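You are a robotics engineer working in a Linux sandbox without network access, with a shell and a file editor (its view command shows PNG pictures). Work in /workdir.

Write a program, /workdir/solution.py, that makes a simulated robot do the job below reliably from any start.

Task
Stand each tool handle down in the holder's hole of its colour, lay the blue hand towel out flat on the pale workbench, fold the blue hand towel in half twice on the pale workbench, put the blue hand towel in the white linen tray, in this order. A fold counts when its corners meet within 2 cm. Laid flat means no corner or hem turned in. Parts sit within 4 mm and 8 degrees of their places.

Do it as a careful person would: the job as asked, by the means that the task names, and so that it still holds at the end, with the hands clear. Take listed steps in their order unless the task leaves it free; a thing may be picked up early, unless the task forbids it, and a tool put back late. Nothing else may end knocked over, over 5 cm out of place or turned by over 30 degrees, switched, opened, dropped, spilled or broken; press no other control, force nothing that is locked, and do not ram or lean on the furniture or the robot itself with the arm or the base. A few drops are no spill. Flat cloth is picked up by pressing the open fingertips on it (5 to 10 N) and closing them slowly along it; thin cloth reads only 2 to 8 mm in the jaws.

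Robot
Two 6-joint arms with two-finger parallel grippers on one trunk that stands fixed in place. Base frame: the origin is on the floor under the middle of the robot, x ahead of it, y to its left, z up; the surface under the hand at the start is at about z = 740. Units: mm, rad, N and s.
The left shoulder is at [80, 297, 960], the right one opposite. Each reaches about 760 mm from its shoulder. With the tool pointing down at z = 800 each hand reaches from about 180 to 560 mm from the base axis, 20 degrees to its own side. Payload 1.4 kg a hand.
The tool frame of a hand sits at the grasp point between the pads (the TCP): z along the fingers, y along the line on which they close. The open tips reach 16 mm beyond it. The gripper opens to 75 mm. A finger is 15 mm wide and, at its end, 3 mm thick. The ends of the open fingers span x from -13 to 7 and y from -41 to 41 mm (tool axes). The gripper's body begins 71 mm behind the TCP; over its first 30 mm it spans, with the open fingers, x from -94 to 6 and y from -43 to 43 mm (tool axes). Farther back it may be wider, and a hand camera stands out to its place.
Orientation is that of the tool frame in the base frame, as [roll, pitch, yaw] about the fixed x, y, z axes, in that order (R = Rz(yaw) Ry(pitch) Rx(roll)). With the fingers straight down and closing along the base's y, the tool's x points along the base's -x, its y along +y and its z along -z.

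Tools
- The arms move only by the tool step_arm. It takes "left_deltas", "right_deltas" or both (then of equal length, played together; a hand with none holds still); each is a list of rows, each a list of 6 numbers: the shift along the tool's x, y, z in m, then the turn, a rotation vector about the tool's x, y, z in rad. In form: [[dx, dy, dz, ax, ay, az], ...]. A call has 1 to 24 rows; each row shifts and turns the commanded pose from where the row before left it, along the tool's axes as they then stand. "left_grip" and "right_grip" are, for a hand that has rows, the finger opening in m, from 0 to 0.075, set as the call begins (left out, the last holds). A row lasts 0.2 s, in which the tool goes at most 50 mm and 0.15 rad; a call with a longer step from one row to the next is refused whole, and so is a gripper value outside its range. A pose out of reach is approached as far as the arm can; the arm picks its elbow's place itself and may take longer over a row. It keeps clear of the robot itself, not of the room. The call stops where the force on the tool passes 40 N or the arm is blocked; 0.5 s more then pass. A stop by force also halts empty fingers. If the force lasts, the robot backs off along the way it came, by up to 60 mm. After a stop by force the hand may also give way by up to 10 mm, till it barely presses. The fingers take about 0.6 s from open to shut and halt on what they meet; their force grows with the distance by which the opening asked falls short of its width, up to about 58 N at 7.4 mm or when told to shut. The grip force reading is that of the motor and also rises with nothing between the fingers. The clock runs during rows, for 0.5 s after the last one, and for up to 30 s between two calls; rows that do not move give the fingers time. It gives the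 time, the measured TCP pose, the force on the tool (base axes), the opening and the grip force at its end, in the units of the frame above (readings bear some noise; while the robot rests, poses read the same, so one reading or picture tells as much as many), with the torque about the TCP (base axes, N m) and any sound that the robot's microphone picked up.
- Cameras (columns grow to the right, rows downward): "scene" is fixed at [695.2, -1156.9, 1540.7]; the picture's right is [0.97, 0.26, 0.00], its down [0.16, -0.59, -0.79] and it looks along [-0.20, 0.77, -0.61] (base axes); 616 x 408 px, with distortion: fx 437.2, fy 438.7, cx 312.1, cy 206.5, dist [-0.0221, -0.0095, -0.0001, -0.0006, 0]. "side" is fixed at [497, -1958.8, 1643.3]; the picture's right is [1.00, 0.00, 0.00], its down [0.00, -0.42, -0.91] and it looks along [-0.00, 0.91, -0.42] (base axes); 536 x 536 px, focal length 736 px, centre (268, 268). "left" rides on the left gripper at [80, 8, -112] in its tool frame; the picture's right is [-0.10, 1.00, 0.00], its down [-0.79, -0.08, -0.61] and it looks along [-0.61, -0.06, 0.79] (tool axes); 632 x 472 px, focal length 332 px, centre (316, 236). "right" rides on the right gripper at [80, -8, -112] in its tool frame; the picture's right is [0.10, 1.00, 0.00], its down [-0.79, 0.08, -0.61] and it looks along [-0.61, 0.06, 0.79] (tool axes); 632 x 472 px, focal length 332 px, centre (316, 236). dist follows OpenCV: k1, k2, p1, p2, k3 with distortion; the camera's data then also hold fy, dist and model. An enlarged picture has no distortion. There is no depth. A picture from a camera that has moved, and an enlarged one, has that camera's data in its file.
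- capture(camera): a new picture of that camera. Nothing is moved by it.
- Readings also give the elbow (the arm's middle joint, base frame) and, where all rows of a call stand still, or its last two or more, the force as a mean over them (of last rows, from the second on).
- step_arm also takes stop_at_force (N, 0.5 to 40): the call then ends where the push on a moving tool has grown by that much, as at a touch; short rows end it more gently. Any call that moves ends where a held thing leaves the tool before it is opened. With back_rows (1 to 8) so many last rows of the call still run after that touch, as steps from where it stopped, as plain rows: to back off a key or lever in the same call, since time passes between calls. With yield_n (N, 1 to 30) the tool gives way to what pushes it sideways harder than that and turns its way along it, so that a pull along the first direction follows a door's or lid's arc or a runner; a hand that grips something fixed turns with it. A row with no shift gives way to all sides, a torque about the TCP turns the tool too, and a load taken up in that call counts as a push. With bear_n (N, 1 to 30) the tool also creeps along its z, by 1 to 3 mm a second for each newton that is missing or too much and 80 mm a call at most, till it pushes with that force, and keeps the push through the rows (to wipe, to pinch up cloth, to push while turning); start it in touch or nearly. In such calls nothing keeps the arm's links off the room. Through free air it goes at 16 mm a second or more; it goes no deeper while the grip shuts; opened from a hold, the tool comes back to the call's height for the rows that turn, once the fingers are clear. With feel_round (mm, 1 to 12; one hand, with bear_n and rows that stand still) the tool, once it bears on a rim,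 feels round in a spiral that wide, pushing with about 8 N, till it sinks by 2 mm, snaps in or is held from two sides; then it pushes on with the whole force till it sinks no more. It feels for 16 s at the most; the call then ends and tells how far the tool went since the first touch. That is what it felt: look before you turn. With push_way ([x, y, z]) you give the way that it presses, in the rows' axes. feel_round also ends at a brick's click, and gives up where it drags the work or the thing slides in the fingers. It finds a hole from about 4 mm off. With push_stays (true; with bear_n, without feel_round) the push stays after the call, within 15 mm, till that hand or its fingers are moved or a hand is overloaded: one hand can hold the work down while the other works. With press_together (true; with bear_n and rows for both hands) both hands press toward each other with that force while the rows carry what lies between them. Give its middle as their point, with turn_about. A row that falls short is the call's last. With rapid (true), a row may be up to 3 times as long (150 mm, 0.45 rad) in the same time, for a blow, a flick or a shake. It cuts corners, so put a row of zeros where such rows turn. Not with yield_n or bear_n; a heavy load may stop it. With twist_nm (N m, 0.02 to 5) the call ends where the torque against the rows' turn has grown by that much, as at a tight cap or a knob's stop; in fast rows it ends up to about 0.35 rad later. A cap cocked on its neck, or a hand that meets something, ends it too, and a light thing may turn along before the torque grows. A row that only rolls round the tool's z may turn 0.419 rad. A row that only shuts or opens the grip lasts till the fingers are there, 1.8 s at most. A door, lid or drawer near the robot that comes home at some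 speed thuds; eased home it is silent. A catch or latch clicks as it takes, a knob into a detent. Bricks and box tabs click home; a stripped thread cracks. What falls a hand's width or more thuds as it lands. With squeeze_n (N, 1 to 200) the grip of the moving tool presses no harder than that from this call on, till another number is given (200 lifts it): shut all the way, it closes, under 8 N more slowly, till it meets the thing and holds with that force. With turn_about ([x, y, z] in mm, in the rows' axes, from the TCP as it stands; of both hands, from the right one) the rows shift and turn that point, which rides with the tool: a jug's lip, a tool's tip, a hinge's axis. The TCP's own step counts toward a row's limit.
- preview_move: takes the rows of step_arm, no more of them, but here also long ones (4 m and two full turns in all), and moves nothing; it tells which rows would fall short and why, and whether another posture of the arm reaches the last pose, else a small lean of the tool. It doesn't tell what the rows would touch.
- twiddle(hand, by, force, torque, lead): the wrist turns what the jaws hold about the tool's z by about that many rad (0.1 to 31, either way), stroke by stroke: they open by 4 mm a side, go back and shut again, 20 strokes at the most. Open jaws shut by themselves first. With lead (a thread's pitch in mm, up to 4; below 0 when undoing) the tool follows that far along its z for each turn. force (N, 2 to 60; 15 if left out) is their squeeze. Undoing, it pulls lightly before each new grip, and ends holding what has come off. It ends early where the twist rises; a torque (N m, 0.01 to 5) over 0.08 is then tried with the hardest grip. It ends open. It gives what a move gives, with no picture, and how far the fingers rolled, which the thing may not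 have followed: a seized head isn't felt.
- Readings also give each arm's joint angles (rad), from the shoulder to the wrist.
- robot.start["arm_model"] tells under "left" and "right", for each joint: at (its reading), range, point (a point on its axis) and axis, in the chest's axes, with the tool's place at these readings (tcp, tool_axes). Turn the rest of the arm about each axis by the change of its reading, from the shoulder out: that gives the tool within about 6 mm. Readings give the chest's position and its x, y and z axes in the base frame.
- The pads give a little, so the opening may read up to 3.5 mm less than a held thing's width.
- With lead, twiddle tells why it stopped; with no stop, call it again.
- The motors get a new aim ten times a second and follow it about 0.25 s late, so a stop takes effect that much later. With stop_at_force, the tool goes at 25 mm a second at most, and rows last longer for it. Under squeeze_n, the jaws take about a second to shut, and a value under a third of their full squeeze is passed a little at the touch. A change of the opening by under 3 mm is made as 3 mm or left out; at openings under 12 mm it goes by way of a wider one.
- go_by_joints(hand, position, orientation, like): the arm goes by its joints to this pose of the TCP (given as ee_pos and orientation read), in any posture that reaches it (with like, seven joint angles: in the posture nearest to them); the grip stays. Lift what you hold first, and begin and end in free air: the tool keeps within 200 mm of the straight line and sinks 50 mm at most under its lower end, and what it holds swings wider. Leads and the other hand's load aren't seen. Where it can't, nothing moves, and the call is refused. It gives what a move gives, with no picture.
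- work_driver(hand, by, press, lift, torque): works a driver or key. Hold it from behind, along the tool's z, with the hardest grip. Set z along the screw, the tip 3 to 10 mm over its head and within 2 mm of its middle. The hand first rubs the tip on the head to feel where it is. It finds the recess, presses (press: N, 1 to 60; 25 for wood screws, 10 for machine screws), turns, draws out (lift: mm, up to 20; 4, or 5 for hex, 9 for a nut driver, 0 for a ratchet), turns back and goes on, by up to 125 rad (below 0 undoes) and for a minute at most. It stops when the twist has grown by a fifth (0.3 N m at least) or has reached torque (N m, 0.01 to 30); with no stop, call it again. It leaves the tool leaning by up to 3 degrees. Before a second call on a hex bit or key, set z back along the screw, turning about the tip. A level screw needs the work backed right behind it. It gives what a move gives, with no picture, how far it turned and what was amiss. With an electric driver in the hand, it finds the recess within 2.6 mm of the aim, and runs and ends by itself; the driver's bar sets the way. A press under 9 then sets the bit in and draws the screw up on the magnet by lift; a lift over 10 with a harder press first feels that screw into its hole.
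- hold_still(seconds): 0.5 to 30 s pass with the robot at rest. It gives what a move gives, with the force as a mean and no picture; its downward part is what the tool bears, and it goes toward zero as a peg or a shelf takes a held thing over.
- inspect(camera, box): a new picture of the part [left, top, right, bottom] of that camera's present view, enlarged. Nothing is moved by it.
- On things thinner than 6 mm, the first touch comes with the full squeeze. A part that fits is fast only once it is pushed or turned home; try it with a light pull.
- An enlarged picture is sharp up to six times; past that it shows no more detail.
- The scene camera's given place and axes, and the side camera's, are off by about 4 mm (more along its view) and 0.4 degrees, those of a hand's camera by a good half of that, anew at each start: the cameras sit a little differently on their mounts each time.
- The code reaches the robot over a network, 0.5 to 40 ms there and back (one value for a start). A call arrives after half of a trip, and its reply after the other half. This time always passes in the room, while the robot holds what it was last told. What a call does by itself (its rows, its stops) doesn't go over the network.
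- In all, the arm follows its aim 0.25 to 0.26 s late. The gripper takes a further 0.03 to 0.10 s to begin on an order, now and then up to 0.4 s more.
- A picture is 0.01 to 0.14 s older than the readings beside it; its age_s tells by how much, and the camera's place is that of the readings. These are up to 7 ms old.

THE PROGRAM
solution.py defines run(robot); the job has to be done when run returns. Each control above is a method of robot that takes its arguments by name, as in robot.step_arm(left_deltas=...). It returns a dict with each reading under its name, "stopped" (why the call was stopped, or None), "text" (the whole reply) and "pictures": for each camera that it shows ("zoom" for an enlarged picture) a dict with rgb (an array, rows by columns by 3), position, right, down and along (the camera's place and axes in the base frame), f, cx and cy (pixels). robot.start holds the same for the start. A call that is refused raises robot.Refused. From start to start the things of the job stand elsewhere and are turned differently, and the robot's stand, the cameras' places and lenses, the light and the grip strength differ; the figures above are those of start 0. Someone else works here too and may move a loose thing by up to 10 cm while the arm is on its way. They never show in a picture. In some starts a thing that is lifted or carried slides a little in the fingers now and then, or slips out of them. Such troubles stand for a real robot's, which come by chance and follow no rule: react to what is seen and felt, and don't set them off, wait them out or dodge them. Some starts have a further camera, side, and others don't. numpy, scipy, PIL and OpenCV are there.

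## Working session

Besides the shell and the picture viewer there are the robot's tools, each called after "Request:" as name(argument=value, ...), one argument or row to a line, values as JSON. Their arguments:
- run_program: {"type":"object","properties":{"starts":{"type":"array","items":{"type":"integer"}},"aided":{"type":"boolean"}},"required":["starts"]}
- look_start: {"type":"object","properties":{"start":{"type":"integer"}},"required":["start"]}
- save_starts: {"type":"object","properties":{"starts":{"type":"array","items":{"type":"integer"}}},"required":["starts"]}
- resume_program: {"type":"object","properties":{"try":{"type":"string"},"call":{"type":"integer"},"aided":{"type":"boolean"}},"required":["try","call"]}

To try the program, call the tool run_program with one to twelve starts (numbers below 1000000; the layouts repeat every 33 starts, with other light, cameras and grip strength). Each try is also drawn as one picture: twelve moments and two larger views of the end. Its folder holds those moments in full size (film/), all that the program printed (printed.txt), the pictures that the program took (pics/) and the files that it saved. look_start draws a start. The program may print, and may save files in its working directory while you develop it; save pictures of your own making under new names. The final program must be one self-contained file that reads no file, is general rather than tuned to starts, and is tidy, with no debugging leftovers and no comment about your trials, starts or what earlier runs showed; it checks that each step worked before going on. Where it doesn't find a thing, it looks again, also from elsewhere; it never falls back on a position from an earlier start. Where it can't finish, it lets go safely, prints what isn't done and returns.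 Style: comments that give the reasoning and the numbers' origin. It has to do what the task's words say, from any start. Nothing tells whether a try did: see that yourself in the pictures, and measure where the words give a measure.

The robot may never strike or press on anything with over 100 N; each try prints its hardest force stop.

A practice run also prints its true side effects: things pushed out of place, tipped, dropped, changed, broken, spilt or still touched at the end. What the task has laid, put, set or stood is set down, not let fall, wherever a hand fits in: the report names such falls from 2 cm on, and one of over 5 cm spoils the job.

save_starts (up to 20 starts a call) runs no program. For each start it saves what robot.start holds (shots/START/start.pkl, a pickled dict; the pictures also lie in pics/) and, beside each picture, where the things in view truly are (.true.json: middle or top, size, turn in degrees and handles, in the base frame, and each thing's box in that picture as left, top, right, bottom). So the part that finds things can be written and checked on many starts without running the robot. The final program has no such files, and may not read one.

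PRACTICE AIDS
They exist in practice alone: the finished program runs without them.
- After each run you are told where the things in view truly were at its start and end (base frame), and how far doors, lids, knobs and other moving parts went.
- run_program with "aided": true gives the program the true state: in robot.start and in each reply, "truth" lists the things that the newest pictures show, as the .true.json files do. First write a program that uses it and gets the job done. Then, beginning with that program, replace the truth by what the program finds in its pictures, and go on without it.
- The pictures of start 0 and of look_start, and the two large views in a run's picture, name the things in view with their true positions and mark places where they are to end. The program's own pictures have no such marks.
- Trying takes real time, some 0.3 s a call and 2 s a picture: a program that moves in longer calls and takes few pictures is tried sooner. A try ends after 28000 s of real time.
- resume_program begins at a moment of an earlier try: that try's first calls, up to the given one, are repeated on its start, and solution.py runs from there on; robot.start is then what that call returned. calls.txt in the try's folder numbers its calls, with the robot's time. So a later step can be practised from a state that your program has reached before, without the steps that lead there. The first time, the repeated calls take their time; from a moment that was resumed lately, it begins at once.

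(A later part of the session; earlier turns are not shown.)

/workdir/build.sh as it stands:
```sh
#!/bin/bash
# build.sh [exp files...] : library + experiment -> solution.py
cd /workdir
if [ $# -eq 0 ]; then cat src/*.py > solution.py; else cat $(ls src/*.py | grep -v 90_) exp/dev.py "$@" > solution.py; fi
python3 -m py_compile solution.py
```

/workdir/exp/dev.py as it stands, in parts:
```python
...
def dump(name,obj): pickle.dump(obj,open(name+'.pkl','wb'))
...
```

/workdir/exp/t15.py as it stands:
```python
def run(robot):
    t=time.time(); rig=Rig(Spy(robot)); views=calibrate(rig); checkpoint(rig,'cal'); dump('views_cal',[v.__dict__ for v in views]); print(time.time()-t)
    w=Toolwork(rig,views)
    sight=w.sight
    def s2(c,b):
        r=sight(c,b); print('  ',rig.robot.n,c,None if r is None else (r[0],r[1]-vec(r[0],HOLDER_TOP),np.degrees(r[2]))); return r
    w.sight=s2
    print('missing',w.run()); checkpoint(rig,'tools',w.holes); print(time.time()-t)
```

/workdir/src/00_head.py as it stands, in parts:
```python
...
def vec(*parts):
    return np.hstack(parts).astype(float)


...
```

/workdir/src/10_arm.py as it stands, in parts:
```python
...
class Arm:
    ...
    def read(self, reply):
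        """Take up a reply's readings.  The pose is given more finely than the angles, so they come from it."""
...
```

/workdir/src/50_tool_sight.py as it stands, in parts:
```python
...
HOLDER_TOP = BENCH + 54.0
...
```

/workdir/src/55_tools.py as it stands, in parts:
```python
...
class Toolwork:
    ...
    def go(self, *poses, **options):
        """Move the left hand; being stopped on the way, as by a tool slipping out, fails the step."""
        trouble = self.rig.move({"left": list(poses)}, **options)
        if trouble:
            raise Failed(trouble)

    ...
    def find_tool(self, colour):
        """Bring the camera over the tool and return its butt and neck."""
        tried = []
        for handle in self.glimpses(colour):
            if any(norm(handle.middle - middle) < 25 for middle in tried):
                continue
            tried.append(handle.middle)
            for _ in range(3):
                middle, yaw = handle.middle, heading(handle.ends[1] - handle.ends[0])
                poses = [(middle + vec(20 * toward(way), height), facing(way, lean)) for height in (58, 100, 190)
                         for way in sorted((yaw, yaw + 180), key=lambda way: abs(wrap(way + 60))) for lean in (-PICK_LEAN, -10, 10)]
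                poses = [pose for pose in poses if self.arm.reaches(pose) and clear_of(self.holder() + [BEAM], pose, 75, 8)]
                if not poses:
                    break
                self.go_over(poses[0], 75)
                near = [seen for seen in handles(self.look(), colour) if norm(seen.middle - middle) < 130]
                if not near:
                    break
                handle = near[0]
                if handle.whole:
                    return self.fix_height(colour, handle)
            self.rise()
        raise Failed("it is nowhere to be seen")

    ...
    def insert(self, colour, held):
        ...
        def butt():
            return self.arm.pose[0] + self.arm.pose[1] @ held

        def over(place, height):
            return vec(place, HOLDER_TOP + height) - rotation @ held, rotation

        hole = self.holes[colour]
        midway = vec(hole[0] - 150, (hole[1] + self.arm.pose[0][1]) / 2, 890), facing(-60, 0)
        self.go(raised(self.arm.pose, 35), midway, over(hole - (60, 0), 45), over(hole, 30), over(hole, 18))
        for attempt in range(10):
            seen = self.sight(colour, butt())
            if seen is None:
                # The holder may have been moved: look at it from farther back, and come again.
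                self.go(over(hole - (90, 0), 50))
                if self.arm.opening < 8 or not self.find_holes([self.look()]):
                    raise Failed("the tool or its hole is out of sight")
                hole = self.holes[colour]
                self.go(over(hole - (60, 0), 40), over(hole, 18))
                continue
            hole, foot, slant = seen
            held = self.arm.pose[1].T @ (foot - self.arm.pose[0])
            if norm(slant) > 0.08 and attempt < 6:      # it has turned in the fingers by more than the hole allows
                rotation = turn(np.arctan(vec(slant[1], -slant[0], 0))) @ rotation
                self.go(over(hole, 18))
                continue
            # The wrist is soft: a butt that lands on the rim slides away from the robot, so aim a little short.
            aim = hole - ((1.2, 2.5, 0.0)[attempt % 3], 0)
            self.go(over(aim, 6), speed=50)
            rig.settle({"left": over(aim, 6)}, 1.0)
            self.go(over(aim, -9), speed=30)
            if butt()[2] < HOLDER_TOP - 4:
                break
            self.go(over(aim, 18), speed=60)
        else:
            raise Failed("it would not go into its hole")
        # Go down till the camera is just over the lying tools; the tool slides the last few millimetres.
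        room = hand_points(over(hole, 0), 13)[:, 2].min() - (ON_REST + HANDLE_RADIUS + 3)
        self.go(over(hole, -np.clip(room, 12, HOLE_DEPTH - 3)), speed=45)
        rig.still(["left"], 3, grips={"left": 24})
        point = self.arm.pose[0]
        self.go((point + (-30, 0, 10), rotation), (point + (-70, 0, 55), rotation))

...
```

Request:
run_program(
  starts=[1,0,2,3],
)

```text
start 1: the program ran to its end; ended at 158 s after 133 calls; force stops 0; side effects: none; picture: runs/023_start1/film.png
truly, at the start (base frame, mm): clay tool holder middle [512.0, 290.0, 771.0], turned -90.0 degrees; red round brush middle [252.0, 295.0, 767.0], turned 135.0 degrees; blue flat brush middle [297.0, 296.0, 767.0], turned 135.0 degrees; green loop tool middle [342.0, 293.0, 767.0], turned 134.0 degrees; yellow ball tool middle [387.0, 295.0, 767.0], turned 139.0 degrees; black paddle tool middle [432.0, 294.0, 767.0], turned 137.0 degrees; blue hand towel middle [371.0, -108.0, 757.0], its own corners [[438.0, -85.0, 741.0], [466.0, -171.0, 789.0], [339.0, -223.0, 741.0], [176.0, -31.0, 734.0]], 35% lying open; pale workbench top [532.0, -100.0, 740.0], turned -90.0 degrees; kit tray top [396.0, -505.0, 744.0], turned -87.0 degrees; tool rest middle [342.0, 324.0, 757.0], turned -90.0 degrees; tool board middle [387.0, 290.0, 744.0], turned -90.0 degrees
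truly, at the end (base frame, mm): clay tool holder middle [512.0, 290.0, 771.0], turned -90.0 degrees; red round brush middle [512.0, 326.0, 833.0], turned -1.0 degrees; blue flat brush middle [512.0, 218.0, 832.0], turned 0.0 degrees; green loop tool middle [513.0, 362.0, 835.0], turned -1.0 degrees; yellow ball tool middle [512.0, 254.0, 833.0], turned -1.0 degrees; black paddle tool middle [512.0, 290.0, 834.0], turned -1.0 degrees; blue hand towel middle [371.0, -108.0, 757.0], its own corners [[438.0, -85.0, 741.0], [466.0, -171.0, 789.0], [339.0, -223.0, 741.0], [176.0, -31.0, 734.0]], 35% lying open; pale workbench top [532.0, -100.0, 740.0], turned -90.0 degrees; kit tray top [396.0, -505.0, 744.0], turned -87.0 degrees; tool board middle [387.0, 290.0, 744.0], turned -90.0 degrees; tool rest middle [342.0, 324.0, 757.0], turned -90.0 degrees
calibrated: pictures agree within 0.79 mm
CHECKPOINT cal call 24 clock 21.6
57.57896041870117
   36 green (array([508.7, 364.7]), array([-4.4, -2.1, 11.5]), array([0.6, 0.1]))
   57 red (array([509. , 329.5]), array([-2.9, -1. , 12.4]), array([-0.5, -0.2]))
   76 black (array([509.8, 293.9]), array([-4.6, -1.3,  9.5]), array([-0.5,  2. ]))
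   97 yellow (array([509.6, 258.1]), array([-4.2, -0. ,  9.5]), array([ 0., -1.]))
   118 blue (array([510.2, 221.9]), array([-3.9,  1. ,  9.5]), array([ 0.2, -0.4]))
missing []
CHECKPOINT tools call 133 clock 157.6
299.51086950302124

start 0: the program ran to its end; ended at 158 s after 137 calls; force stops 0; side effects: none; picture: runs/023_start0/film.png
truly, at the start (base frame, mm): clay tool holder middle [562.0, 240.0, 771.0], turned -90.0 degrees; red round brush middle [302.0, 245.0, 767.0], turned 135.0 degrees; blue flat brush middle [347.0, 246.0, 767.0], turned 135.0 degrees; green loop tool middle [392.0, 243.0, 767.0], turned 134.0 degrees; yellow ball tool middle [437.0, 245.0, 767.0], turned 139.0 degrees; black paddle tool middle [482.0, 244.0, 767.0], turned 137.0 degrees; blue hand towel middle [421.0, -159.0, 757.0], its own corners [[488.0, -135.0, 741.0], [516.0, -221.0, 789.0], [389.0, -273.0, 741.0], [226.0, -81.0, 734.0]], 35% lying open; pale workbench top [582.0, -150.0, 740.0], turned -90.0 degrees; kit tray top [469.0, -439.0, 744.0], turned -109.0 degrees; tool rest middle [392.0, 274.0, 757.0], turned -90.0 degrees; tool board middle [437.0, 240.0, 744.0], turned -90.0 degrees; door lever middle [-61.0, 521.0, 1021.0], turned to -0.0 degrees (shut 0.0, open 40.0)
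truly, at the end (base frame, mm): clay tool holder middle [562.0, 240.0, 771.0], turned -90.0 degrees; red round brush middle [562.0, 276.0, 833.0], turned 0.0 degrees; blue flat brush middle [562.0, 168.0, 832.0], turned -2.0 degrees; green loop tool middle [562.0, 312.0, 835.0], turned 0.0 degrees; yellow ball tool middle [562.0, 203.0, 833.0], turned 0.0 degrees; black paddle tool middle [561.0, 240.0, 834.0], turned 1.0 degrees; blue hand towel middle [421.0, -159.0, 757.0], its own corners [[488.0, -135.0, 741.0], [516.0, -221.0, 789.0], [389.0, -273.0, 741.0], [226.0, -81.0, 734.0]], 35% lying open; pale workbench top [582.0, -150.0, 740.0], turned -90.0 degrees; kit tray top [469.0, -439.0, 744.0], turned -109.0 degrees; tool board middle [437.0, 240.0, 744.0], turned -90.0 degrees; tool rest middle [391.0, 274.0, 757.0], turned -90.0 degrees; white linen tray middle [469.0, -439.0, 755.0], turned -109.0 degrees
truly, parts that move: door lever turns from 0 (shut) to 40 (open) degrees: -0 at the start, -0 to -0 on the way, -0 at the end
calibrated: pictures agree within 0.77 mm
CHECKPOINT cal call 24 clock 21.3
56.89909029006958
   38 green (array([550.1, 305.6]), array([ 0.6,  1. , 14.4]), array([-0. ,  0.2]))
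   61 red (array([550.8, 270. ]), array([-0.6, -2.3, 12. ]), array([0.2, 0.2]))
   87 black (array([550.7, 234.1]), array([-2.4, -2.3,  9.5]), array([-1.8,  1.8]))
   109 yellow (array([551. , 197.9]), array([-0.3, -1.5, 11.4]), array([-0.1, -0.7]))
   124 blue (array([550. , 162.1]), array([-0.3, -0.5, 12.9]), array([-0.4, -0.3]))
missing []
CHECKPOINT tools call 137 clock 157.5
297.95723128318787

start 2: the program ran to its end; ended at 159 s after 138 calls; force stops 0; side effects: none; picture: runs/023_start2/film.png
truly, at the start (base frame, mm): clay tool holder middle [512.0, 240.0, 771.0], turned -90.0 degrees; red round brush middle [252.0, 245.0, 767.0], turned 135.0 degrees; blue flat brush middle [297.0, 246.0, 767.0], turned 135.0 degrees; green loop tool middle [342.0, 243.0, 767.0], turned 134.0 degrees; yellow ball tool middle [387.0, 245.0, 767.0], turned 139.0 degrees; black paddle tool middle [432.0, 244.0, 767.0], turned 137.0 degrees; blue hand towel middle [371.0, -159.0, 757.0], its own corners [[438.0, -135.0, 741.0], [466.0, -221.0, 789.0], [339.0, -273.0, 741.0], [176.0, -81.0, 734.0]], 35% lying open; pale workbench top [532.0, -150.0, 740.0], turned -90.0 degrees; kit tray top [424.0, -437.0, 744.0], turned -96.0 degrees; tool rest middle [342.0, 274.0, 757.0], turned -90.0 degrees; tool board middle [387.0, 240.0, 744.0], turned -90.0 degrees
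truly, at the end (base frame, mm): clay tool holder middle [512.0, 240.0, 771.0], turned -90.0 degrees; red round brush middle [512.0, 276.0, 833.0], turned 1.0 degrees; blue flat brush middle [512.0, 168.0, 832.0], turned 0.0 degrees; green loop tool middle [512.0, 312.0, 835.0], turned 0.0 degrees; yellow ball tool middle [512.0, 204.0, 833.0], turned 2.0 degrees; black paddle tool middle [512.0, 240.0, 834.0], turned 0.0 degrees; blue hand towel middle [371.0, -159.0, 757.0], its own corners [[438.0, -135.0, 741.0], [466.0, -221.0, 789.0], [339.0, -273.0, 741.0], [176.0, -81.0, 734.0]], 35% lying open; pale workbench top [532.0, -150.0, 740.0], turned -90.0 degrees; kit tray top [424.0, -437.0, 744.0], turned -96.0 degrees; tool board middle [387.0, 240.0, 744.0], turned -90.0 degrees; tool rest middle [341.0, 274.0, 757.0], turned -90.0 degrees; white linen tray middle [424.0, -437.0, 755.0], turned -96.0 degrees
calibrated: pictures agree within 0.79 mm
CHECKPOINT cal call 24 clock 21.2
59.06467080116272
   41 green (array([501.9, 312. ]), array([-5.8, -0.3,  9.4]), array([1.1, 0.4]))
   58 red (array([501.4, 275.4]), array([-4.2,  1.9, 11.9]), array([ 0.8, -0.2]))
   76 black (array([502.2, 239.8]), array([-1.4,  0.3, 12.4]), array([-2. ,  0.9]))
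   100 yellow (array([503.3, 204.4]), array([-4.1,  1.7,  9.5]), array([ 0.6, -0.6]))
   122 blue (array([502., 168.]), array([-0.2,  1.6, 13.3]), array([ 0. , -0.6]))
missing []
CHECKPOINT tools call 138 clock 159.2
293.5745425224304

start 3: the program ran to its end; ended at 159 s after 138 calls; force stops 0; side effects: none; picture: runs/023_start3/film.png
truly, at the start (base frame, mm): clay tool holder middle [512.0, 290.0, 771.0], turned -90.0 degrees; red round brush middle [252.0, 295.0, 767.0], turned 135.0 degrees; blue flat brush middle [297.0, 296.0, 767.0], turned 135.0 degrees; green loop tool middle [342.0, 293.0, 767.0], turned 134.0 degrees; yellow ball tool middle [387.0, 295.0, 767.0], turned 139.0 degrees; black paddle tool middle [432.0, 294.0, 767.0], turned 137.0 degrees; blue hand towel middle [371.0, -109.0, 757.0], its own corners [[438.0, -85.0, 741.0], [466.0, -171.0, 789.0], [339.0, -223.0, 741.0], [176.0, -31.0, 734.0]], 35% lying open; pale workbench top [532.0, -100.0, 740.0], turned -90.0 degrees; kit tray top [418.0, -390.0, 744.0], turned -84.0 degrees; tool rest middle [342.0, 324.0, 757.0], turned -90.0 degrees; tool board middle [387.0, 290.0, 744.0], turned -90.0 degrees
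truly, at the end (base frame, mm): clay tool holder middle [512.0, 290.0, 771.0], turned -90.0 degrees; red round brush middle [512.0, 326.0, 833.0], turned 0.0 degrees; blue flat brush middle [512.0, 218.0, 832.0], turned 2.0 degrees; green loop tool middle [512.0, 362.0, 835.0], turned 1.0 degrees; yellow ball tool middle [512.0, 253.0, 833.0], turned 1.0 degrees; black paddle tool middle [512.0, 290.0, 834.0], turned 1.0 degrees; blue hand towel middle [371.0, -109.0, 757.0], its own corners [[438.0, -85.0, 741.0], [466.0, -171.0, 789.0], [339.0, -223.0, 741.0], [176.0, -31.0, 734.0]], 35% lying open; pale workbench top [532.0, -100.0, 740.0], turned -90.0 degrees; kit tray top [418.0, -390.0, 744.0], turned -84.0 degrees; tool board middle [387.0, 290.0, 744.0], turned -90.0 degrees; tool rest middle [343.0, 324.0, 757.0], turned -90.0 degrees; white linen tray middle [418.0, -390.0, 755.0], turned -84.0 degrees
calibrated: pictures agree within 1.26 mm
CHECKPOINT cal call 24 clock 21.1
59.643555879592896
   38 green (array([513.8, 354.9]), array([-3.9, -0.8, 14.9]), array([-0.5,  0.2]))
   59 red (array([514.4, 319. ]), array([-6.9, -0.3, 10.5]), array([0.5, 0.2]))
   81 black (array([513.4, 283.1]), array([-7.1, -1.6,  9.5]), array([3. , 0.8]))
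   105 yellow (array([514.1, 247.6]), array([-5.5,  2.6,  9.5]), array([ 0.6, -1. ]))
   122 blue (array([513.2, 210.5]), array([-7.1, -0.2,  9.4]), array([ 0.1, -0.3]))
missing []
CHECKPOINT tools call 138 clock 159.3
303.78937292099
```

```bash
cd /workdir; python3 - <<'P'
p='/workdir/src/55_tools.py'; s=open(p).read()
s=s.replace('''over(hole - (60, 0), 45), over(hole, 30), over(hole, 18))
        for attempt in range(10):
''','''over(hole - (60, 0), 45), over(hole, 32))
        for attempt in range(10):
            self.go(over(hole, 18), speed=60)
''')
s=s.replace('''                self.go(over(hole - (60, 0), 40), over(hole, 18))
''','''                self.go(over(hole - (60, 0), 45), over(hole, 32))
''')
s=s.replace('''                self.go(over(hole, 18))
                continue''','''                continue''')
s=s.replace('''            self.go(over(aim, 18), speed=60)
''','')
open(p,'w').write(s)
p='/workdir/exp/t15.py'; s=open(p).read()
s=s.replace("None if r is None else (r[0],r[1]-vec(r[0],HOLDER_TOP),np.degrees(r[2]))","*(['NONE'] if r is None else (r[1]-vec(r[0],HOLDER_TOP),r[1]-b,np.degrees(r[2])))")
s=s.replace("dump('views_cal',[v.__dict__ for v in views]); print(time.time()-t)","dump('views_cal',[v.__dict__ for v in views])")
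open(p,'w').write(s)
P
./build.sh exp/t15.py
```

```text
(no output)
```

Request:
run_program(
  starts=[4,5,6,7,8,9,10,11,12,13,14,15],
)

```text
start 4: the program ran to its end; ended at 169 s after 144 calls; force stops 0; side effects: none; picture: runs/024_start4/film.png
truly, at the start (base frame, mm): clay tool holder middle [512.0, 290.0, 771.0], turned -90.0 degrees; red round brush middle [252.0, 295.0, 767.0], turned 135.0 degrees; blue flat brush middle [297.0, 296.0, 767.0], turned 135.0 degrees; green loop tool middle [342.0, 293.0, 767.0], turned 134.0 degrees; yellow ball tool middle [387.0, 295.0, 767.0], turned 139.0 degrees; black paddle tool middle [432.0, 294.0, 767.0], turned 137.0 degrees; blue hand towel middle [371.0, -108.0, 757.0], its own corners [[438.0, -85.0, 741.0], [466.0, -171.0, 789.0], [339.0, -223.0, 741.0], [176.0, -31.0, 734.0]], 35% lying open; pale workbench top [532.0, -100.0, 740.0], turned -90.0 degrees; kit tray top [397.0, -487.0, 744.0], turned -81.0 degrees; tool rest middle [342.0, 324.0, 757.0], turned -90.0 degrees; tool board middle [387.0, 290.0, 744.0], turned -90.0 degrees
truly, at the end (base frame, mm): clay tool holder middle [512.0, 290.0, 771.0], turned -90.0 degrees; red round brush middle [512.0, 325.0, 833.0], turned 0.0 degrees; blue flat brush middle [512.0, 218.0, 832.0], turned -1.0 degrees; green loop tool middle [513.0, 362.0, 835.0], turned 1.0 degrees; yellow ball tool middle [512.0, 254.0, 833.0], turned 0.0 degrees; black paddle tool middle [512.0, 290.0, 834.0], turned 1.0 degrees; blue hand towel middle [371.0, -108.0, 757.0], its own corners [[438.0, -85.0, 741.0], [466.0, -171.0, 789.0], [339.0, -223.0, 741.0], [176.0, -31.0, 734.0]], 35% lying open; pale workbench top [532.0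, -100.0, 740.0], turned -90.0 degrees; kit tray top [397.0, -487.0, 744.0], turned -81.0 degrees; tool board middle [387.0, 290.0, 744.0], turned -90.0 degrees; tool rest middle [341.0, 324.0, 757.0], turned -90.0 degrees; white linen tray middle [397.0, -487.0, 755.0], turned -81.0 degrees
calibrated: pictures agree within 0.97 mm
CHECKPOINT cal call 24 clock 21.5
   34 green [-3.5  1.4 12.5] [-2.8 -0.3 -3.6] [0.6 0.4]
the red tool: the left hand can't reach [244. 312. 817.]
   60 red [-0.7 -2.3 16.4] [-1.1 -0.2 -2.4] [-0.3  0.2]
   81 black [-4.2  0.9  9.5] [-1.4 -0.3 -4.9] [-1.9 -0.9]
   102 yellow [-1.8  0.8 13.5] [-1.2 -0.2 -2.2] [-0.1 -0.2]
the blue tool: the left hand can't reach [286. 311. 818.]
   130 blue [-2.9 -0.2 13.5] [-0.6 -0.4 -3.5] [-0.3 -0.4]
missing []
CHECKPOINT tools call 144 clock 168.8
376.119677066803

start 5: the program ran to its end; ended at 166 s after 139 calls; force stops 0; side effects: none; picture: runs/024_start5/film.png
truly, at the start (base frame, mm): clay tool holder middle [512.0, 290.0, 771.0], turned -90.0 degrees; red round brush middle [252.0, 295.0, 767.0], turned 135.0 degrees; blue flat brush middle [297.0, 296.0, 767.0], turned 135.0 degrees; green loop tool middle [342.0, 293.0, 767.0], turned 134.0 degrees; yellow ball tool middle [387.0, 295.0, 767.0], turned 139.0 degrees; black paddle tool middle [432.0, 294.0, 767.0], turned 137.0 degrees; blue hand towel middle [371.0, -108.0, 757.0], its own corners [[438.0, -85.0, 741.0], [466.0, -171.0, 789.0], [339.0, -223.0, 741.0], [176.0, -31.0, 734.0]], 35% lying open; pale workbench top [532.0, -100.0, 740.0], turned -90.0 degrees; kit tray top [422.0, -388.0, 744.0], turned -82.0 degrees; tool rest middle [342.0, 324.0, 757.0], turned -90.0 degrees; tool board middle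 [387.0, 290.0, 744.0], turned -90.0 degrees; white linen tray middle [422.0, -388.0, 755.0], turned -82.0 degrees
truly, at the end (base frame, mm): clay tool holder middle [512.0, 290.0, 771.0], turned -90.0 degrees; red round brush middle [512.0, 326.0, 833.0], turned 1.0 degrees; blue flat brush middle [512.0, 218.0, 832.0], turned 1.0 degrees; green loop tool middle [513.0, 362.0, 835.0], turned -1.0 degrees; yellow ball tool middle [512.0, 254.0, 833.0], turned 2.0 degrees; black paddle tool middle [512.0, 290.0, 834.0], turned 1.0 degrees; blue hand towel middle [371.0, -108.0, 757.0], its own corners [[438.0, -85.0, 741.0], [466.0, -171.0, 789.0], [339.0, -223.0, 741.0], [176.0, -31.0, 734.0]], 35% lying open; pale workbench top [532.0, -100.0, 740.0], turned -90.0 degrees; kit tray top [422.0, -388.0, 744.0], turned -82.0 degrees; tool board middle [387.0, 290.0, 744.0], turned -90.0 degrees; tool rest middle [334.0, 323.0, 757.0], turned -91.0 degrees; white linen tray middle [422.0, -388.0, 755.0], turned -82.0 degrees
calibrated: pictures agree within 0.82 mm
CHECKPOINT cal call 24 clock 21.5
   38 green [-1.2 -1.1 14.8] [-2.6  0.2 -1.2] [-0.5  0.2]
   60 red [-3.1  0.4 12.4] [-2.8  0.6 -2.7] [ 0.5 -0.7]
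   80 black [-1.3 -0.2 13.4] [-0.  -0.1 -2.9] [0.  0.7]
   105 yellow [-3.   2.   9.4] [-2.4  0.7 -3.6] [-0.6 -1.1]
   125 blue [-2.5 -0.3 12.9] [-3.3  0.4 -2.2] [ 0.2 -0.6]
missing []
CHECKPOINT tools call 139 clock 165.7
367.97707509994507

start 6: the program ran to its end; ended at 165 s after 139 calls; force stops 0; side effects: none; picture: runs/024_start6/film.png
truly, at the start (base frame, mm): clay tool holder middle [512.0, 290.0, 771.0], turned -90.0 degrees; red round brush middle [252.0, 295.0, 767.0], turned 135.0 degrees; blue flat brush middle [297.0, 296.0, 767.0], turned 135.0 degrees; green loop tool middle [342.0, 293.0, 767.0], turned 134.0 degrees; yellow ball tool middle [387.0, 295.0, 767.0], turned 139.0 degrees; black paddle tool middle [432.0, 294.0, 767.0], turned 137.0 degrees; blue hand towel middle [371.0, -108.0, 757.0], its own corners [[438.0, -85.0, 741.0], [466.0, -171.0, 789.0], [339.0, -223.0, 741.0], [176.0, -31.0, 734.0]], 35% lying open; pale workbench top [532.0, -100.0, 740.0], turned -90.0 degrees; kit tray top [437.0, -537.0, 744.0], turned -97.0 degrees; tool rest middle [342.0, 324.0, 757.0], turned -90.0 degrees; tool board middle [387.0, 290.0, 744.0], turned -90.0 degrees
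truly, at the end (base frame, mm): clay tool holder middle [512.0, 290.0, 771.0], turned -90.0 degrees; red round brush middle [513.0, 326.0, 833.0], turned 0.0 degrees; blue flat brush middle [513.0, 218.0, 832.0], turned 0.0 degrees; green loop tool middle [512.0, 362.0, 835.0], turned 0.0 degrees; yellow ball tool middle [512.0, 254.0, 833.0], turned -4.0 degrees; black paddle tool middle [512.0, 290.0, 834.0], turned 0.0 degrees; blue hand towel middle [371.0, -108.0, 757.0], its own corners [[438.0, -85.0, 741.0], [466.0, -171.0, 789.0], [339.0, -223.0, 741.0], [176.0, -31.0, 734.0]], 35% lying open; pale workbench top [532.0, -100.0, 740.0], turned -90.0 degrees; kit tray top [437.0, -537.0, 744.0], turned -97.0 degrees; tool board middle [387.0, 290.0, 744.0], turned -90.0 degrees; tool rest middle [334.0, 324.0, 757.0], turned -90.0 degrees
calibrated: pictures agree within 0.92 mm
CHECKPOINT cal call 24 clock 21.3
   39 green [-0.9 -1.  16.9] [-1.2  0.  -0.8] [-0.3  0.2]
   60 red [-1.4 -0.4 16.4] [-0.4 -0.  -1.2] [-1.   0.2]
   82 black [-1.5  0.5 13.5] [-0.  -0.1 -2. ] [0.  0.4]
   106 yellow [-2.4 -0.8 14. ] [-0.8  0.2 -3.6] [-0.1 -0.8]
   126 blue [-0.2  1.4 15.9] [-0.6  0.  -1.9] [-0.3 -0.1]
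missing []
CHECKPOINT tools call 139 clock 164.8
339.8416931629181

start 7: the program ran to its end; ended at 167 s after 140 calls; force stops 0; side effects: none; picture: runs/024_start7/film.png
truly, at the start (base frame, mm): clay tool holder middle [512.0, 340.0, 771.0], turned -90.0 degrees; red round brush middle [252.0, 345.0, 767.0], turned 135.0 degrees; blue flat brush middle [297.0, 346.0, 767.0], turned 135.0 degrees; green loop tool middle [342.0, 343.0, 767.0], turned 134.0 degrees; yellow ball tool middle [387.0, 345.0, 767.0], turned 139.0 degrees; black paddle tool middle [432.0, 344.0, 767.0], turned 137.0 degrees; blue hand towel middle [371.0, -58.0, 757.0], its own corners [[438.0, -35.0, 741.0], [466.0, -121.0, 789.0], [339.0, -173.0, 741.0], [176.0, 19.0, 734.0]], 35% lying open; pale workbench top [532.0, -50.0, 740.0], turned -90.0 degrees; kit tray top [376.0, -347.0, 744.0], turned -90.0 degrees; tool rest middle [342.0, 374.0, 757.0], turned -90.0 degrees; tool board middle [387.0, 340.0, 744.0], turned -90.0 degrees
truly, at the end (base frame, mm): clay tool holder middle [512.0, 340.0, 771.0], turned -90.0 degrees; red round brush middle [512.0, 376.0, 833.0], turned 1.0 degrees; blue flat brush middle [512.0, 268.0, 832.0], turned 1.0 degrees; green loop tool middle [513.0, 412.0, 835.0], turned 0.0 degrees; yellow ball tool middle [512.0, 304.0, 833.0], turned -6.0 degrees; black paddle tool middle [512.0, 340.0, 834.0], turned 1.0 degrees; blue hand towel middle [371.0, -58.0, 757.0], its own corners [[438.0, -35.0, 741.0], [466.0, -121.0, 789.0], [339.0, -173.0, 741.0], [176.0, 19.0, 734.0]], 35% lying open; pale workbench top [532.0, -50.0, 740.0], turned -90.0 degrees; kit tray top [376.0, -347.0, 744.0], turned -90.0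 degrees; tool board middle [387.0, 340.0, 744.0], turned -90.0 degrees; tool rest middle [341.0, 374.0, 757.0], turned -90.0 degrees; white linen tray middle [376.0, -347.0, 755.0], turned -90.0 degrees
calibrated: pictures agree within 0.77 mm
CHECKPOINT cal call 24 clock 21.2
   37 green [ 4.  -0.6 21.8] [-1.2  0.3  1. ] [-1.1 -0.6]
   60 red [-3.6 -1.9 11.4] [-3.3  0.1 -3.2] [-0.1 -0.2]
   79 black [-1.8 -3.4 11.5] [-0.  -0.6 -3.6] [0.  1.3]
   100 yellow [-0.9 -2.2 16.4] [-1.8  0.3 -0.4] [-1.1 -0.7]
   124 blue [-2.4 -0.5 14.4] [-1.7 -0.  -1.9] [ 0. -0.]
missing ['black']
CHECKPOINT tools call 140 clock 167.2
363.62989950180054

start 8: the program ran to its end; ended at 162 s after 135 calls; force stops 0; side effects: none; picture: runs/024_start8/film.png
truly, at the start (base frame, mm): clay tool holder middle [512.0, 240.0, 771.0], turned -90.0 degrees; red round brush middle [252.0, 245.0, 767.0], turned 135.0 degrees; blue flat brush middle [297.0, 246.0, 767.0], turned 135.0 degrees; green loop tool middle [342.0, 243.0, 767.0], turned 134.0 degrees; yellow ball tool middle [387.0, 245.0, 767.0], turned 139.0 degrees; black paddle tool middle [432.0, 244.0, 767.0], turned 137.0 degrees; blue hand towel middle [371.0, -158.0, 757.0], its own corners [[438.0, -135.0, 741.0], [466.0, -221.0, 789.0], [339.0, -273.0, 741.0], [176.0, -81.0, 734.0]], 35% lying open; pale workbench top [532.0, -150.0, 740.0], turned -90.0 degrees; kit tray top [407.0, -575.0, 744.0], turned -104.0 degrees; tool rest middle [342.0, 274.0, 757.0], turned -90.0 degrees; tool board middle [387.0, 240.0, 744.0], turned -90.0 degrees
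truly, at the end (base frame, mm): clay tool holder middle [512.0, 240.0, 771.0], turned -90.0 degrees; red round brush middle [512.0, 276.0, 833.0], turned 0.0 degrees; blue flat brush middle [512.0, 168.0, 832.0], turned -1.0 degrees; green loop tool middle [513.0, 312.0, 835.0], turned -3.0 degrees; yellow ball tool middle [513.0, 204.0, 833.0], turned -2.0 degrees; black paddle tool middle [512.0, 240.0, 834.0], turned 0.0 degrees; blue hand towel middle [371.0, -158.0, 757.0], its own corners [[438.0, -135.0, 741.0], [466.0, -221.0, 789.0], [339.0, -273.0, 741.0], [176.0, -81.0, 734.0]], 35% lying open; pale workbench top [532.0, -150.0, 740.0], turned -90.0 degrees; kit tray top [407.0, -575.0, 744.0], turned -104.0 degrees; tool board middle [387.0, 240.0, 744.0], turned -90.0 degrees; tool rest middle [338.0, 274.0, 757.0], turned -90.0 degrees
calibrated: pictures agree within 0.77 mm
CHECKPOINT cal call 24 clock 21.2
   34 green [-2.2 -0.2 13.5] [-2.  -0.1 -1.8] [-0.1  0.3]
   55 red [-2.5 -0.3 13. ] [-2.  -0.1 -1.2] [0. 0.]
   74 black [-3.   1.8 11.9] [-1.7  0.8 -2.3] [-1.9  0.9]
   98 yellow [-2.1  1.4 11.5] [-1.2  0.3 -3.7] [-0.1 -0.3]
   119 blue [-0.6 -0.8 12. ] [-1.1  0.2 -1.4] [-0.  -0.7]
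missing []
CHECKPOINT tools call 135 clock 161.8
327.383376121521

start 9: the program ran to its end; ended at 170 s after 141 calls; force stops 0; side effects: none; picture: runs/024_start9/film.png
truly, at the start (base frame, mm): clay tool holder middle [562.0, 240.0, 771.0], turned -90.0 degrees; red round brush middle [302.0, 245.0, 767.0], turned 135.0 degrees; blue flat brush middle [347.0, 246.0, 767.0], turned 135.0 degrees; green loop tool middle [392.0, 243.0, 767.0], turned 134.0 degrees; yellow ball tool middle [437.0, 245.0, 767.0], turned 139.0 degrees; black paddle tool middle [482.0, 244.0, 767.0], turned 137.0 degrees; blue hand towel middle [421.0, -159.0, 757.0], its own corners [[488.0, -135.0, 741.0], [516.0, -221.0, 789.0], [389.0, -273.0, 741.0], [226.0, -81.0, 734.0]], 35% lying open; pale workbench top [582.0, -150.0, 740.0], turned -90.0 degrees; kit tray top [426.0, -484.0, 744.0], turned -83.0 degrees; tool rest middle [392.0, 274.0, 757.0], turned -90.0 degrees; tool board middle [437.0, 240.0, 744.0], turned -90.0 degrees; door lever middle [-61.0, 521.0, 1021.0], turned to -0.0 degrees (shut 0.0, open 40.0)
truly, at the end (base frame, mm): clay tool holder middle [562.0, 240.0, 771.0], turned -90.0 degrees; red round brush middle [563.0, 276.0, 833.0], turned -1.0 degrees; blue flat brush middle [562.0, 168.0, 832.0], turned -1.0 degrees; green loop tool middle [563.0, 312.0, 835.0], turned 0.0 degrees; yellow ball tool middle [562.0, 204.0, 833.0], turned -1.0 degrees; black paddle tool middle [562.0, 240.0, 834.0], turned 0.0 degrees; blue hand towel middle [421.0, -159.0, 757.0], its own corners [[488.0, -135.0, 741.0], [516.0, -221.0, 789.0], [389.0, -273.0, 741.0], [226.0, -81.0, 734.0]], 35% lying open; pale workbench top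 [582.0, -150.0, 740.0], turned -90.0 degrees; kit tray top [426.0, -484.0, 744.0], turned -83.0 degrees; tool board middle [437.0, 240.0, 744.0], turned -90.0 degrees; tool rest middle [391.0, 274.0, 757.0], turned -90.0 degrees; white linen tray middle [426.0, -484.0, 755.0], turned -83.0 degrees
truly, parts that move: door lever turns from 0 (shut) to 40 (open) degrees: -0 at the start, -0 to -0 on the way, -0 at the end
calibrated: pictures agree within 0.89 mm
CHECKPOINT cal call 24 clock 22.0
   36 green [-3.4 -0.2 15.9] [-0.8  0.1  1.7] [0.8 0.1]
   61 red [-3.6  2.4 14.8] [-0.4  0.2 -0.6] [-0.6 -0.3]
   83 black [-2.  -0.8 16.4] [-0.  -0.5 -0.2] [0.1 1. ]
   107 yellow [-1.   1.7 12.9] [ 2.4  0.3 -1.9] [-0.3 -0.9]
   125 blue [-2.1  2.  13.9] [ 1.7 -0.1 -1.1] [ 0.1 -0.3]
missing []
CHECKPOINT tools call 141 clock 169.4
352.09806299209595

start 10: the program ran to its end; ended at 175 s after 148 calls; force stops 0; side effects: none; picture: runs/024_start10/film.png
truly, at the start (base frame, mm): clay tool holder middle [512.0, 290.0, 771.0], turned -90.0 degrees; red round brush middle [252.0, 295.0, 767.0], turned 135.0 degrees; blue flat brush middle [297.0, 296.0, 767.0], turned 135.0 degrees; green loop tool middle [342.0, 293.0, 767.0], turned 134.0 degrees; yellow ball tool middle [387.0, 295.0, 767.0], turned 139.0 degrees; black paddle tool middle [432.0, 294.0, 767.0], turned 137.0 degrees; blue hand towel middle [371.0, -108.0, 757.0], its own corners [[438.0, -85.0, 741.0], [466.0, -171.0, 789.0], [339.0, -223.0, 741.0], [176.0, -31.0, 734.0]], 35% lying open; pale workbench top [532.0, -100.0, 740.0], turned -90.0 degrees; kit tray top [428.0, -524.0, 744.0], turned -82.0 degrees; tool rest middle [342.0, 324.0, 757.0], turned -90.0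 degrees; tool board middle [387.0, 290.0, 744.0], turned -90.0 degrees
truly, at the end (base frame, mm): clay tool holder middle [512.0, 290.0, 771.0], turned -90.0 degrees; red round brush middle [512.0, 326.0, 833.0], turned 0.0 degrees; blue flat brush middle [512.0, 218.0, 832.0], turned -30.0 degrees; green loop tool middle [512.0, 362.0, 835.0], turned 0.0 degrees; yellow ball tool middle [511.0, 254.0, 833.0], turned 1.0 degrees; black paddle tool middle [512.0, 290.0, 834.0], turned 0.0 degrees; blue hand towel middle [371.0, -108.0, 757.0], its own corners [[438.0, -85.0, 741.0], [466.0, -171.0, 789.0], [339.0, -223.0, 741.0], [176.0, -31.0, 734.0]], 35% lying open; pale workbench top [532.0, -100.0, 740.0], turned -90.0 degrees; kit tray top [428.0, -524.0, 744.0], turned -82.0 degrees; tool board middle [387.0, 290.0, 744.0], turned -90.0 degrees; tool rest middle [343.0, 324.0, 757.0], turned -90.0 degrees
calibrated: pictures agree within 0.74 mm
CHECKPOINT cal call 24 clock 21.8
   38 green [-1.7  1.2 14.4] [-6.1  0.2 -0.4] [ 0.1 -0.1]
   62 red [-1.5 -0.3 14.3] [-3.4  0.1 -1.6] [ 0.1 -0.1]
   86 black [-0.6 -0.4 15.3] [-4.3 -0.2 -1.9] [-3.5  1. ]
   110 yellow [-0.3  3.4 12.9] [-4.3  0.5 -2.2] [ 0.4 -0.7]
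   132 blue [ 0.9  0.5 13.9] [-2.6 -0.1 -2.6] [-0.2  0.2]
missing []
CHECKPOINT tools call 148 clock 174.4
377.16500759124756

start 11: the program ran to its end; ended at 168 s after 143 calls; force stops 0; side effects: none; picture: runs/024_start11/film.png
truly, at the start (base frame, mm): clay tool holder middle [512.0, 340.0, 771.0], turned -90.0 degrees; red round brush middle [252.0, 345.0, 767.0], turned 135.0 degrees; blue flat brush middle [297.0, 346.0, 767.0], turned 135.0 degrees; green loop tool middle [342.0, 343.0, 767.0], turned 134.0 degrees; yellow ball tool middle [387.0, 345.0, 767.0], turned 139.0 degrees; black paddle tool middle [432.0, 344.0, 767.0], turned 137.0 degrees; blue hand towel middle [371.0, -58.0, 757.0], its own corners [[438.0, -35.0, 741.0], [466.0, -121.0, 789.0], [339.0, -173.0, 741.0], [176.0, 19.0, 734.0]], 35% lying open; pale workbench top [532.0, -50.0, 740.0], turned -90.0 degrees; kit tray top [385.0, -486.0, 744.0], turned -96.0 degrees; tool rest middle [342.0, 374.0, 757.0], turned -90.0 degrees; tool board middle [387.0, 340.0, 744.0], turned -90.0 degrees
truly, at the end (base frame, mm): clay tool holder middle [512.0, 340.0, 771.0], turned -90.0 degrees; red round brush middle [512.0, 376.0, 833.0], turned -1.0 degrees; blue flat brush middle [512.0, 268.0, 832.0], turned 1.0 degrees; green loop tool middle [512.0, 412.0, 835.0], turned -1.0 degrees; yellow ball tool middle [512.0, 304.0, 833.0], turned -1.0 degrees; black paddle tool middle [512.0, 340.0, 834.0], turned 0.0 degrees; blue hand towel middle [371.0, -58.0, 757.0], its own corners [[438.0, -35.0, 741.0], [466.0, -121.0, 789.0], [339.0, -173.0, 741.0], [176.0, 19.0, 734.0]], 35% lying open; pale workbench top [532.0, -50.0, 740.0], turned -90.0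 degrees; kit tray top [385.0, -486.0, 744.0], turned -96.0 degrees; tool board middle [387.0, 340.0, 744.0], turned -90.0 degrees; tool rest middle [337.0, 374.0, 757.0], turned -90.0 degrees
calibrated: pictures agree within 0.96 mm
CHECKPOINT cal call 24 clock 21.3
   36 green [-3.1 -1.7 12.8] [-1.7 -0.2 -1.9] [-0.   0.2]
   61 red [-0.2 -1.4 15.8] [-2.4 -0.  -1.6] [-0.5  0. ]
   83 black [-1.1 -1.3 16.9] [-3.8 -0.7 -1.2] [1.  1.7]
   105 yellow [-1.8 -3.7 11.9] [-1.9 -0.3 -2.8] [-0.5 -0.1]
   127 blue [-1.3  0.  12.9] [-0.8 -0.3 -2. ] [-0. -0.]
missing []
CHECKPOINT tools call 143 clock 168.0
352.5831696987152

start 12: the program ran to its end; ended at 170 s after 149 calls; force stops 0; side effects: none; picture: runs/024_start12/film.png
truly, at the start (base frame, mm): clay tool holder middle [512.0, 290.0, 771.0], turned -90.0 degrees; red round brush middle [252.0, 295.0, 767.0], turned 135.0 degrees; blue flat brush middle [297.0, 296.0, 767.0], turned 135.0 degrees; green loop tool middle [342.0, 293.0, 767.0], turned 134.0 degrees; yellow ball tool middle [387.0, 295.0, 767.0], turned 139.0 degrees; black paddle tool middle [432.0, 294.0, 767.0], turned 137.0 degrees; blue hand towel middle [371.0, -108.0, 757.0], its own corners [[438.0, -85.0, 741.0], [466.0, -171.0, 789.0], [339.0, -223.0, 741.0], [176.0, -31.0, 734.0]], 35% lying open; pale workbench top [532.0, -100.0, 740.0], turned -90.0 degrees; kit tray top [385.0, -413.0, 744.0], turned -101.0 degrees; tool rest middle [342.0, 324.0, 757.0], turned -90.0 degrees; tool board middle [387.0, 290.0, 744.0], turned -90.0 degrees
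truly, at the end (base frame, mm): clay tool holder middle [512.0, 290.0, 771.0], turned -90.0 degrees; red round brush middle [512.0, 325.0, 833.0], turned -1.0 degrees; blue flat brush middle [512.0, 218.0, 832.0], turned -2.0 degrees; green loop tool middle [512.0, 361.0, 835.0], turned 0.0 degrees; yellow ball tool middle [512.0, 254.0, 833.0], turned -1.0 degrees; black paddle tool middle [512.0, 290.0, 834.0], turned 0.0 degrees; blue hand towel middle [371.0, -108.0, 757.0], its own corners [[438.0, -85.0, 741.0], [466.0, -171.0, 789.0], [339.0, -223.0, 741.0], [176.0, -31.0, 734.0]], 35% lying open; pale workbench top [532.0, -100.0, 740.0], turned -90.0 degrees; kit tray top [385.0, -413.0, 744.0], turned -101.0 degrees; tool board middle [387.0, 290.0, 744.0], turned -90.0 degrees; tool rest middle [338.0, 324.0, 757.0], turned -90.0 degrees; white linen tray middle [385.0, -413.0, 755.0], turned -101.0 degrees
calibrated: pictures agree within 1.15 mm
CHECKPOINT cal call 24 clock 21.1
   37 green [-1.4 -0.6 15.9] [-5.5  0.  -2.3] [-0.  -0.1]
   60 red [-2.3 -0.2 15.9] [-5.1 -0.2 -1.9] [-0.4  0.5]
   79 black [-1.   3.5 15.4] [-0.1 -0.8 -2.5] [0.1 1.8]
   88 black [ 2.6  0.9 18.8] [-5.   0.4  1.8] [-2.3  1. ]
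   111 yellow [-2.4 -0.4 13.4] [-3.8  0.2 -2.3] [-0.4 -0.7]
   133 blue [-3.4  0.2 12.9] [-4.5 -0.1 -3. ] [-0.3 -0.4]
missing []
CHECKPOINT tools call 149 clock 169.6
355.3189182281494

start 13: the program ran to its end; ended at 157 s after 129 calls; force stops 0; side effects: none; picture: runs/024_start13/film.png
truly, at the start (base frame, mm): clay tool holder middle [512.0, 290.0, 771.0], turned -90.0 degrees; red round brush middle [252.0, 295.0, 767.0], turned 135.0 degrees; blue flat brush middle [297.0, 296.0, 767.0], turned 135.0 degrees; green loop tool middle [342.0, 293.0, 767.0], turned 134.0 degrees; yellow ball tool middle [387.0, 295.0, 767.0], turned 139.0 degrees; black paddle tool middle [432.0, 294.0, 767.0], turned 137.0 degrees; blue hand towel middle [371.0, -108.0, 757.0], its own corners [[438.0, -85.0, 741.0], [466.0, -171.0, 789.0], [339.0, -223.0, 741.0], [176.0, -31.0, 734.0]], 35% lying open; pale workbench top [532.0, -100.0, 740.0], turned -90.0 degrees; kit tray top [446.0, -397.0, 744.0], turned -97.0 degrees; tool rest middle [342.0, 324.0, 757.0], turned -90.0 degrees; tool board middle [387.0, 290.0, 744.0], turned -90.0 degrees
truly, at the end (base frame, mm): clay tool holder middle [512.0, 290.0, 771.0], turned -90.0 degrees; red round brush middle [512.0, 326.0, 833.0], turned 0.0 degrees; blue flat brush middle [512.0, 218.0, 832.0], turned 0.0 degrees; green loop tool middle [512.0, 362.0, 835.0], turned 0.0 degrees; yellow ball tool middle [512.0, 254.0, 833.0], turned 0.0 degrees; black paddle tool middle [512.0, 290.0, 834.0], turned 0.0 degrees; blue hand towel middle [371.0, -108.0, 757.0], its own corners [[438.0, -85.0, 741.0], [466.0, -171.0, 789.0], [339.0, -223.0, 741.0], [176.0, -31.0, 734.0]], 35% lying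 open; pale workbench top [532.0, -100.0, 740.0], turned -90.0 degrees; kit tray top [446.0, -397.0, 744.0], turned -97.0 degrees; tool board middle [387.0, 290.0, 744.0], turned -90.0 degrees; tool rest middle [340.0, 324.0, 757.0], turned -90.0 degrees; white linen tray middle [446.0, -397.0, 755.0], turned -97.0 degrees
calibrated: pictures agree within 0.83 mm
CHECKPOINT cal call 24 clock 21.4
   36 green [-1.4 -2.2 11. ] [-4.3 -0.2 -4. ] [0.6 0.3]
   57 red [-2.9 -1.8 12.9] [-3.  -0.3 -0.8] [0.9 0.2]
   76 black [-2.3 -0.9 11. ] [-3.2 -0.4 -3.5] [-1.   0.1]
   94 yellow [ 0.4 -0.2 14.4] [-2.4  0.1 -2. ] [-0.1 -0.4]
   113 blue [-2.  -0.8  9.5] [-2.5 -0.1 -6.3] [ 0.3 -0.5]
missing []
CHECKPOINT tools call 129 clock 157.2
348.33174180984497

start 14: the program crashed; ended at 182 s after 136 calls; force stops 0; side effects: none; picture: runs/024_start14/film.png
truly, at the start (base frame, mm): clay tool holder middle [512.0, 290.0, 771.0], turned -90.0 degrees; red round brush middle [252.0, 295.0, 767.0], turned 135.0 degrees; blue flat brush middle [297.0, 296.0, 767.0], turned 135.0 degrees; green loop tool middle [342.0, 293.0, 767.0], turned 134.0 degrees; yellow ball tool middle [387.0, 295.0, 767.0], turned 139.0 degrees; black paddle tool middle [432.0, 294.0, 767.0], turned 137.0 degrees; blue hand towel middle [371.0, -108.0, 757.0], its own corners [[438.0, -85.0, 741.0], [466.0, -171.0, 789.0], [339.0, -223.0, 741.0], [176.0, -31.0, 734.0]], 35% lying open; pale workbench top [532.0, -100.0, 740.0], turned -90.0 degrees; kit tray top [398.0, -502.0, 744.0], turned -112.0 degrees; tool rest middle [342.0, 324.0, 757.0], turned -90.0 degrees; tool board middle [387.0, 290.0, 744.0], turned -90.0 degrees
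truly, at the end (base frame, mm): clay tool holder middle [513.0, 290.0, 771.0], turned -90.0 degrees; red round brush middle [513.0, 326.0, 833.0], turned 1.0 degrees; blue flat brush middle [298.0, 273.0, 769.0], turned 8.0 degrees; green loop tool middle [513.0, 362.0, 835.0], turned -1.0 degrees; yellow ball tool middle [513.0, 254.0, 833.0], turned 1.0 degrees; black paddle tool middle [513.0, 290.0, 834.0], turned 0.0 degrees; blue hand towel middle [371.0, -108.0, 757.0], its own corners [[438.0, -85.0, 741.0], [466.0, -171.0, 789.0], [339.0, -223.0, 741.0], [176.0, -31.0, 734.0]], 35% lying open; pale workbench top [532.0, -100.0, 740.0], turned -90.0 degrees; kit tray top [398.0, -502.0, 744.0], turned -112.0 degrees; tool rest middle [343.0, 324.0, 757.0], turned -90.0 degrees; tool board middle [387.0, 290.0, 744.0], turned -90.0 degrees; white linen tray middle [398.0, -502.0, 755.0], turned -112.0 degrees
ion.py", line 793, in glimpses
    for view in itertools.chain(self.views[:-22:-1], self.look_round()):
                ~~~~~~~~~~~~~~~^^^^^^^^^^^^^^^^^^^^^^^^^^^^^^^^^^^^^^^^
  File "solution.py", line 752, in look_round
    self.go((vec(x, y, OVER_TOOLS + 15), facing(yaw, lean)), grips={"left": 75})
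    ~~~~~~~^^^^^^^^^^^^^^^^^^^^^^^^^^^^^^^^^^^^^^^^^^^^^^^^^^^^^^^^^^^^^^^^^^^^^
  File "solution.py", line 742, in go
    trouble = self.rig.move({"left": list(poses)}, **options)
  File "solution.py", line 384, in move
    return self.follow(paths, **options)
           ~~~~~~~~~~~^^^^^^^^^^^^^^^^^^
  File "solution.py", line 345, in follow
    tracks = {hand: [self.arms[hand].command] + self.arms[hand].commands(path) for hand, path in paths.items()}
                                                ~~~~~~~~~~~~~~~~~~~~~~~~^^^^^^
  File "solution.py", line 212, in commands
    ahead = self.solve(pose, q)
  File "solution.py", line 184, in solve
    raise OutOfReach(f"the {self.hand} hand can't reach {np.round(pose[0])}")
<run_path>.OutOfReach: the left hand can't reach [307. 304. 976.]

During handling of the above exception, another exception occurred:

Traceback (most recent call last):
  File "solution.py", line 1174, in run
    print('missing',w.run()); checkpoint(rig,'tools',w.holes); print(time.time()-t)
                    ~~~~~^^
  File "solution.py", line 979, in run
    self.let_go(colour)
    ~~~~~~~~~~~^^^^^^^^
  File "solution.py", line 959, in let_go
    self.go(raised(self.arm.pose, 45))
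    ~~~~~~~^^^^^^^^^^^^^^^^^^^^^^^^^^^
  File "solution.py", line 742, in go
    trouble = self.rig.move({"left": list(poses)}, **options)
  File "solution.py", line 384, in move
    return self.follow(paths, **options)
           ~~~~~~~~~~~^^^^^^^^^^^^^^^^^^
  File "solution.py", line 345, in follow
    tracks = {hand: [self.arms[hand].command] + self.arms[hand].commands(path) for hand, path in paths.items()}
                                                ~~~~~~~~~~~~~~~~~~~~~~~~^^^^^^
  File "solution.py", line 212, in commands
    ahead = self.solve(pose, q)
  File "solution.py", line 184, in solve
    raise OutOfReach(f"the {self.hand} hand can't reach {np.round(pose[0])}")
<run_path>.OutOfReach: the left hand can't reach [ 292.  306. 1028.]

start 15: the program ran to its end; ended at 176 s after 155 calls; force stops 0; side effects: none; picture: runs/024_start15/film.png
truly, at the start (base frame, mm): clay tool holder middle [562.0, 240.0, 771.0], turned -90.0 degrees; red round brush middle [302.0, 245.0, 767.0], turned 135.0 degrees; blue flat brush middle [347.0, 246.0, 767.0], turned 135.0 degrees; green loop tool middle [392.0, 243.0, 767.0], turned 134.0 degrees; yellow ball tool middle [437.0, 245.0, 767.0], turned 139.0 degrees; black paddle tool middle [482.0, 244.0, 767.0], turned 137.0 degrees; blue hand towel middle [421.0, -159.0, 757.0], its own corners [[488.0, -135.0, 741.0], [516.0, -221.0, 789.0], [389.0, -273.0, 741.0], [226.0, -81.0, 734.0]], 35% lying open; pale workbench top [582.0, -150.0, 740.0], turned -90.0 degrees; kit tray top [478.0, -478.0, 744.0], turned -101.0 degrees; tool rest middle [392.0, 274.0, 757.0], turned -90.0 degrees; tool board middle [437.0, 240.0, 744.0], turned -90.0 degrees
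truly, at the end (base frame, mm): clay tool holder middle [562.0, 240.0, 771.0], turned -90.0 degrees; red round brush middle [562.0, 276.0, 833.0], turned 0.0 degrees; blue flat brush middle [562.0, 168.0, 832.0], turned 0.0 degrees; green loop tool middle [563.0, 312.0, 835.0], turned 0.0 degrees; yellow ball tool middle [563.0, 204.0, 833.0], turned 1.0 degrees; black paddle tool middle [562.0, 240.0, 834.0], turned 0.0 degrees; blue hand towel middle [421.0, -159.0, 757.0], its own corners [[488.0, -135.0, 741.0], [516.0, -221.0, 789.0], [389.0, -273.0, 741.0], [226.0, -81.0, 734.0]], 35% lying open; pale workbench top [582.0, -150.0, 740.0], turned -90.0 degrees; kit tray top [478.0, -478.0, 744.0], turned -101.0 degrees; tool board middle [437.0, 240.0, 744.0], turned -90.0 degrees; tool rest middle [390.0, 270.0, 757.0], turned -90.0 degrees; white linen tray middle [478.0, -478.0, 755.0], turned -101.0 degrees
calibrated: pictures agree within 0.95 mm
CHECKPOINT cal call 24 clock 21.2
   35 green [-3.4 -1.3 10.6] [-0.1 -0.1 -2.6] [0.9 0.2]
   59 red [-3.1 -1.2 14. ] [ 0.1 -0.3 -2. ] [ 0.3 -0. ]
   82 black [-2.8 -0.8 13.1] [-0.  -0.4 -0.8] [0.  0.9]
the yellow tool: the fingers closed to 19 mm
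   121 yellow [-2.8 -0.  13.5] [ 1.2  0.5 -0.9] [-0.3 -1.1]
   140 blue [-3.3  0.5 14.1] [-1.   0.  -0.6] [ 0.8 -1. ]
missing []
CHECKPOINT tools call 155 clock 176.3
358.40349531173706
```

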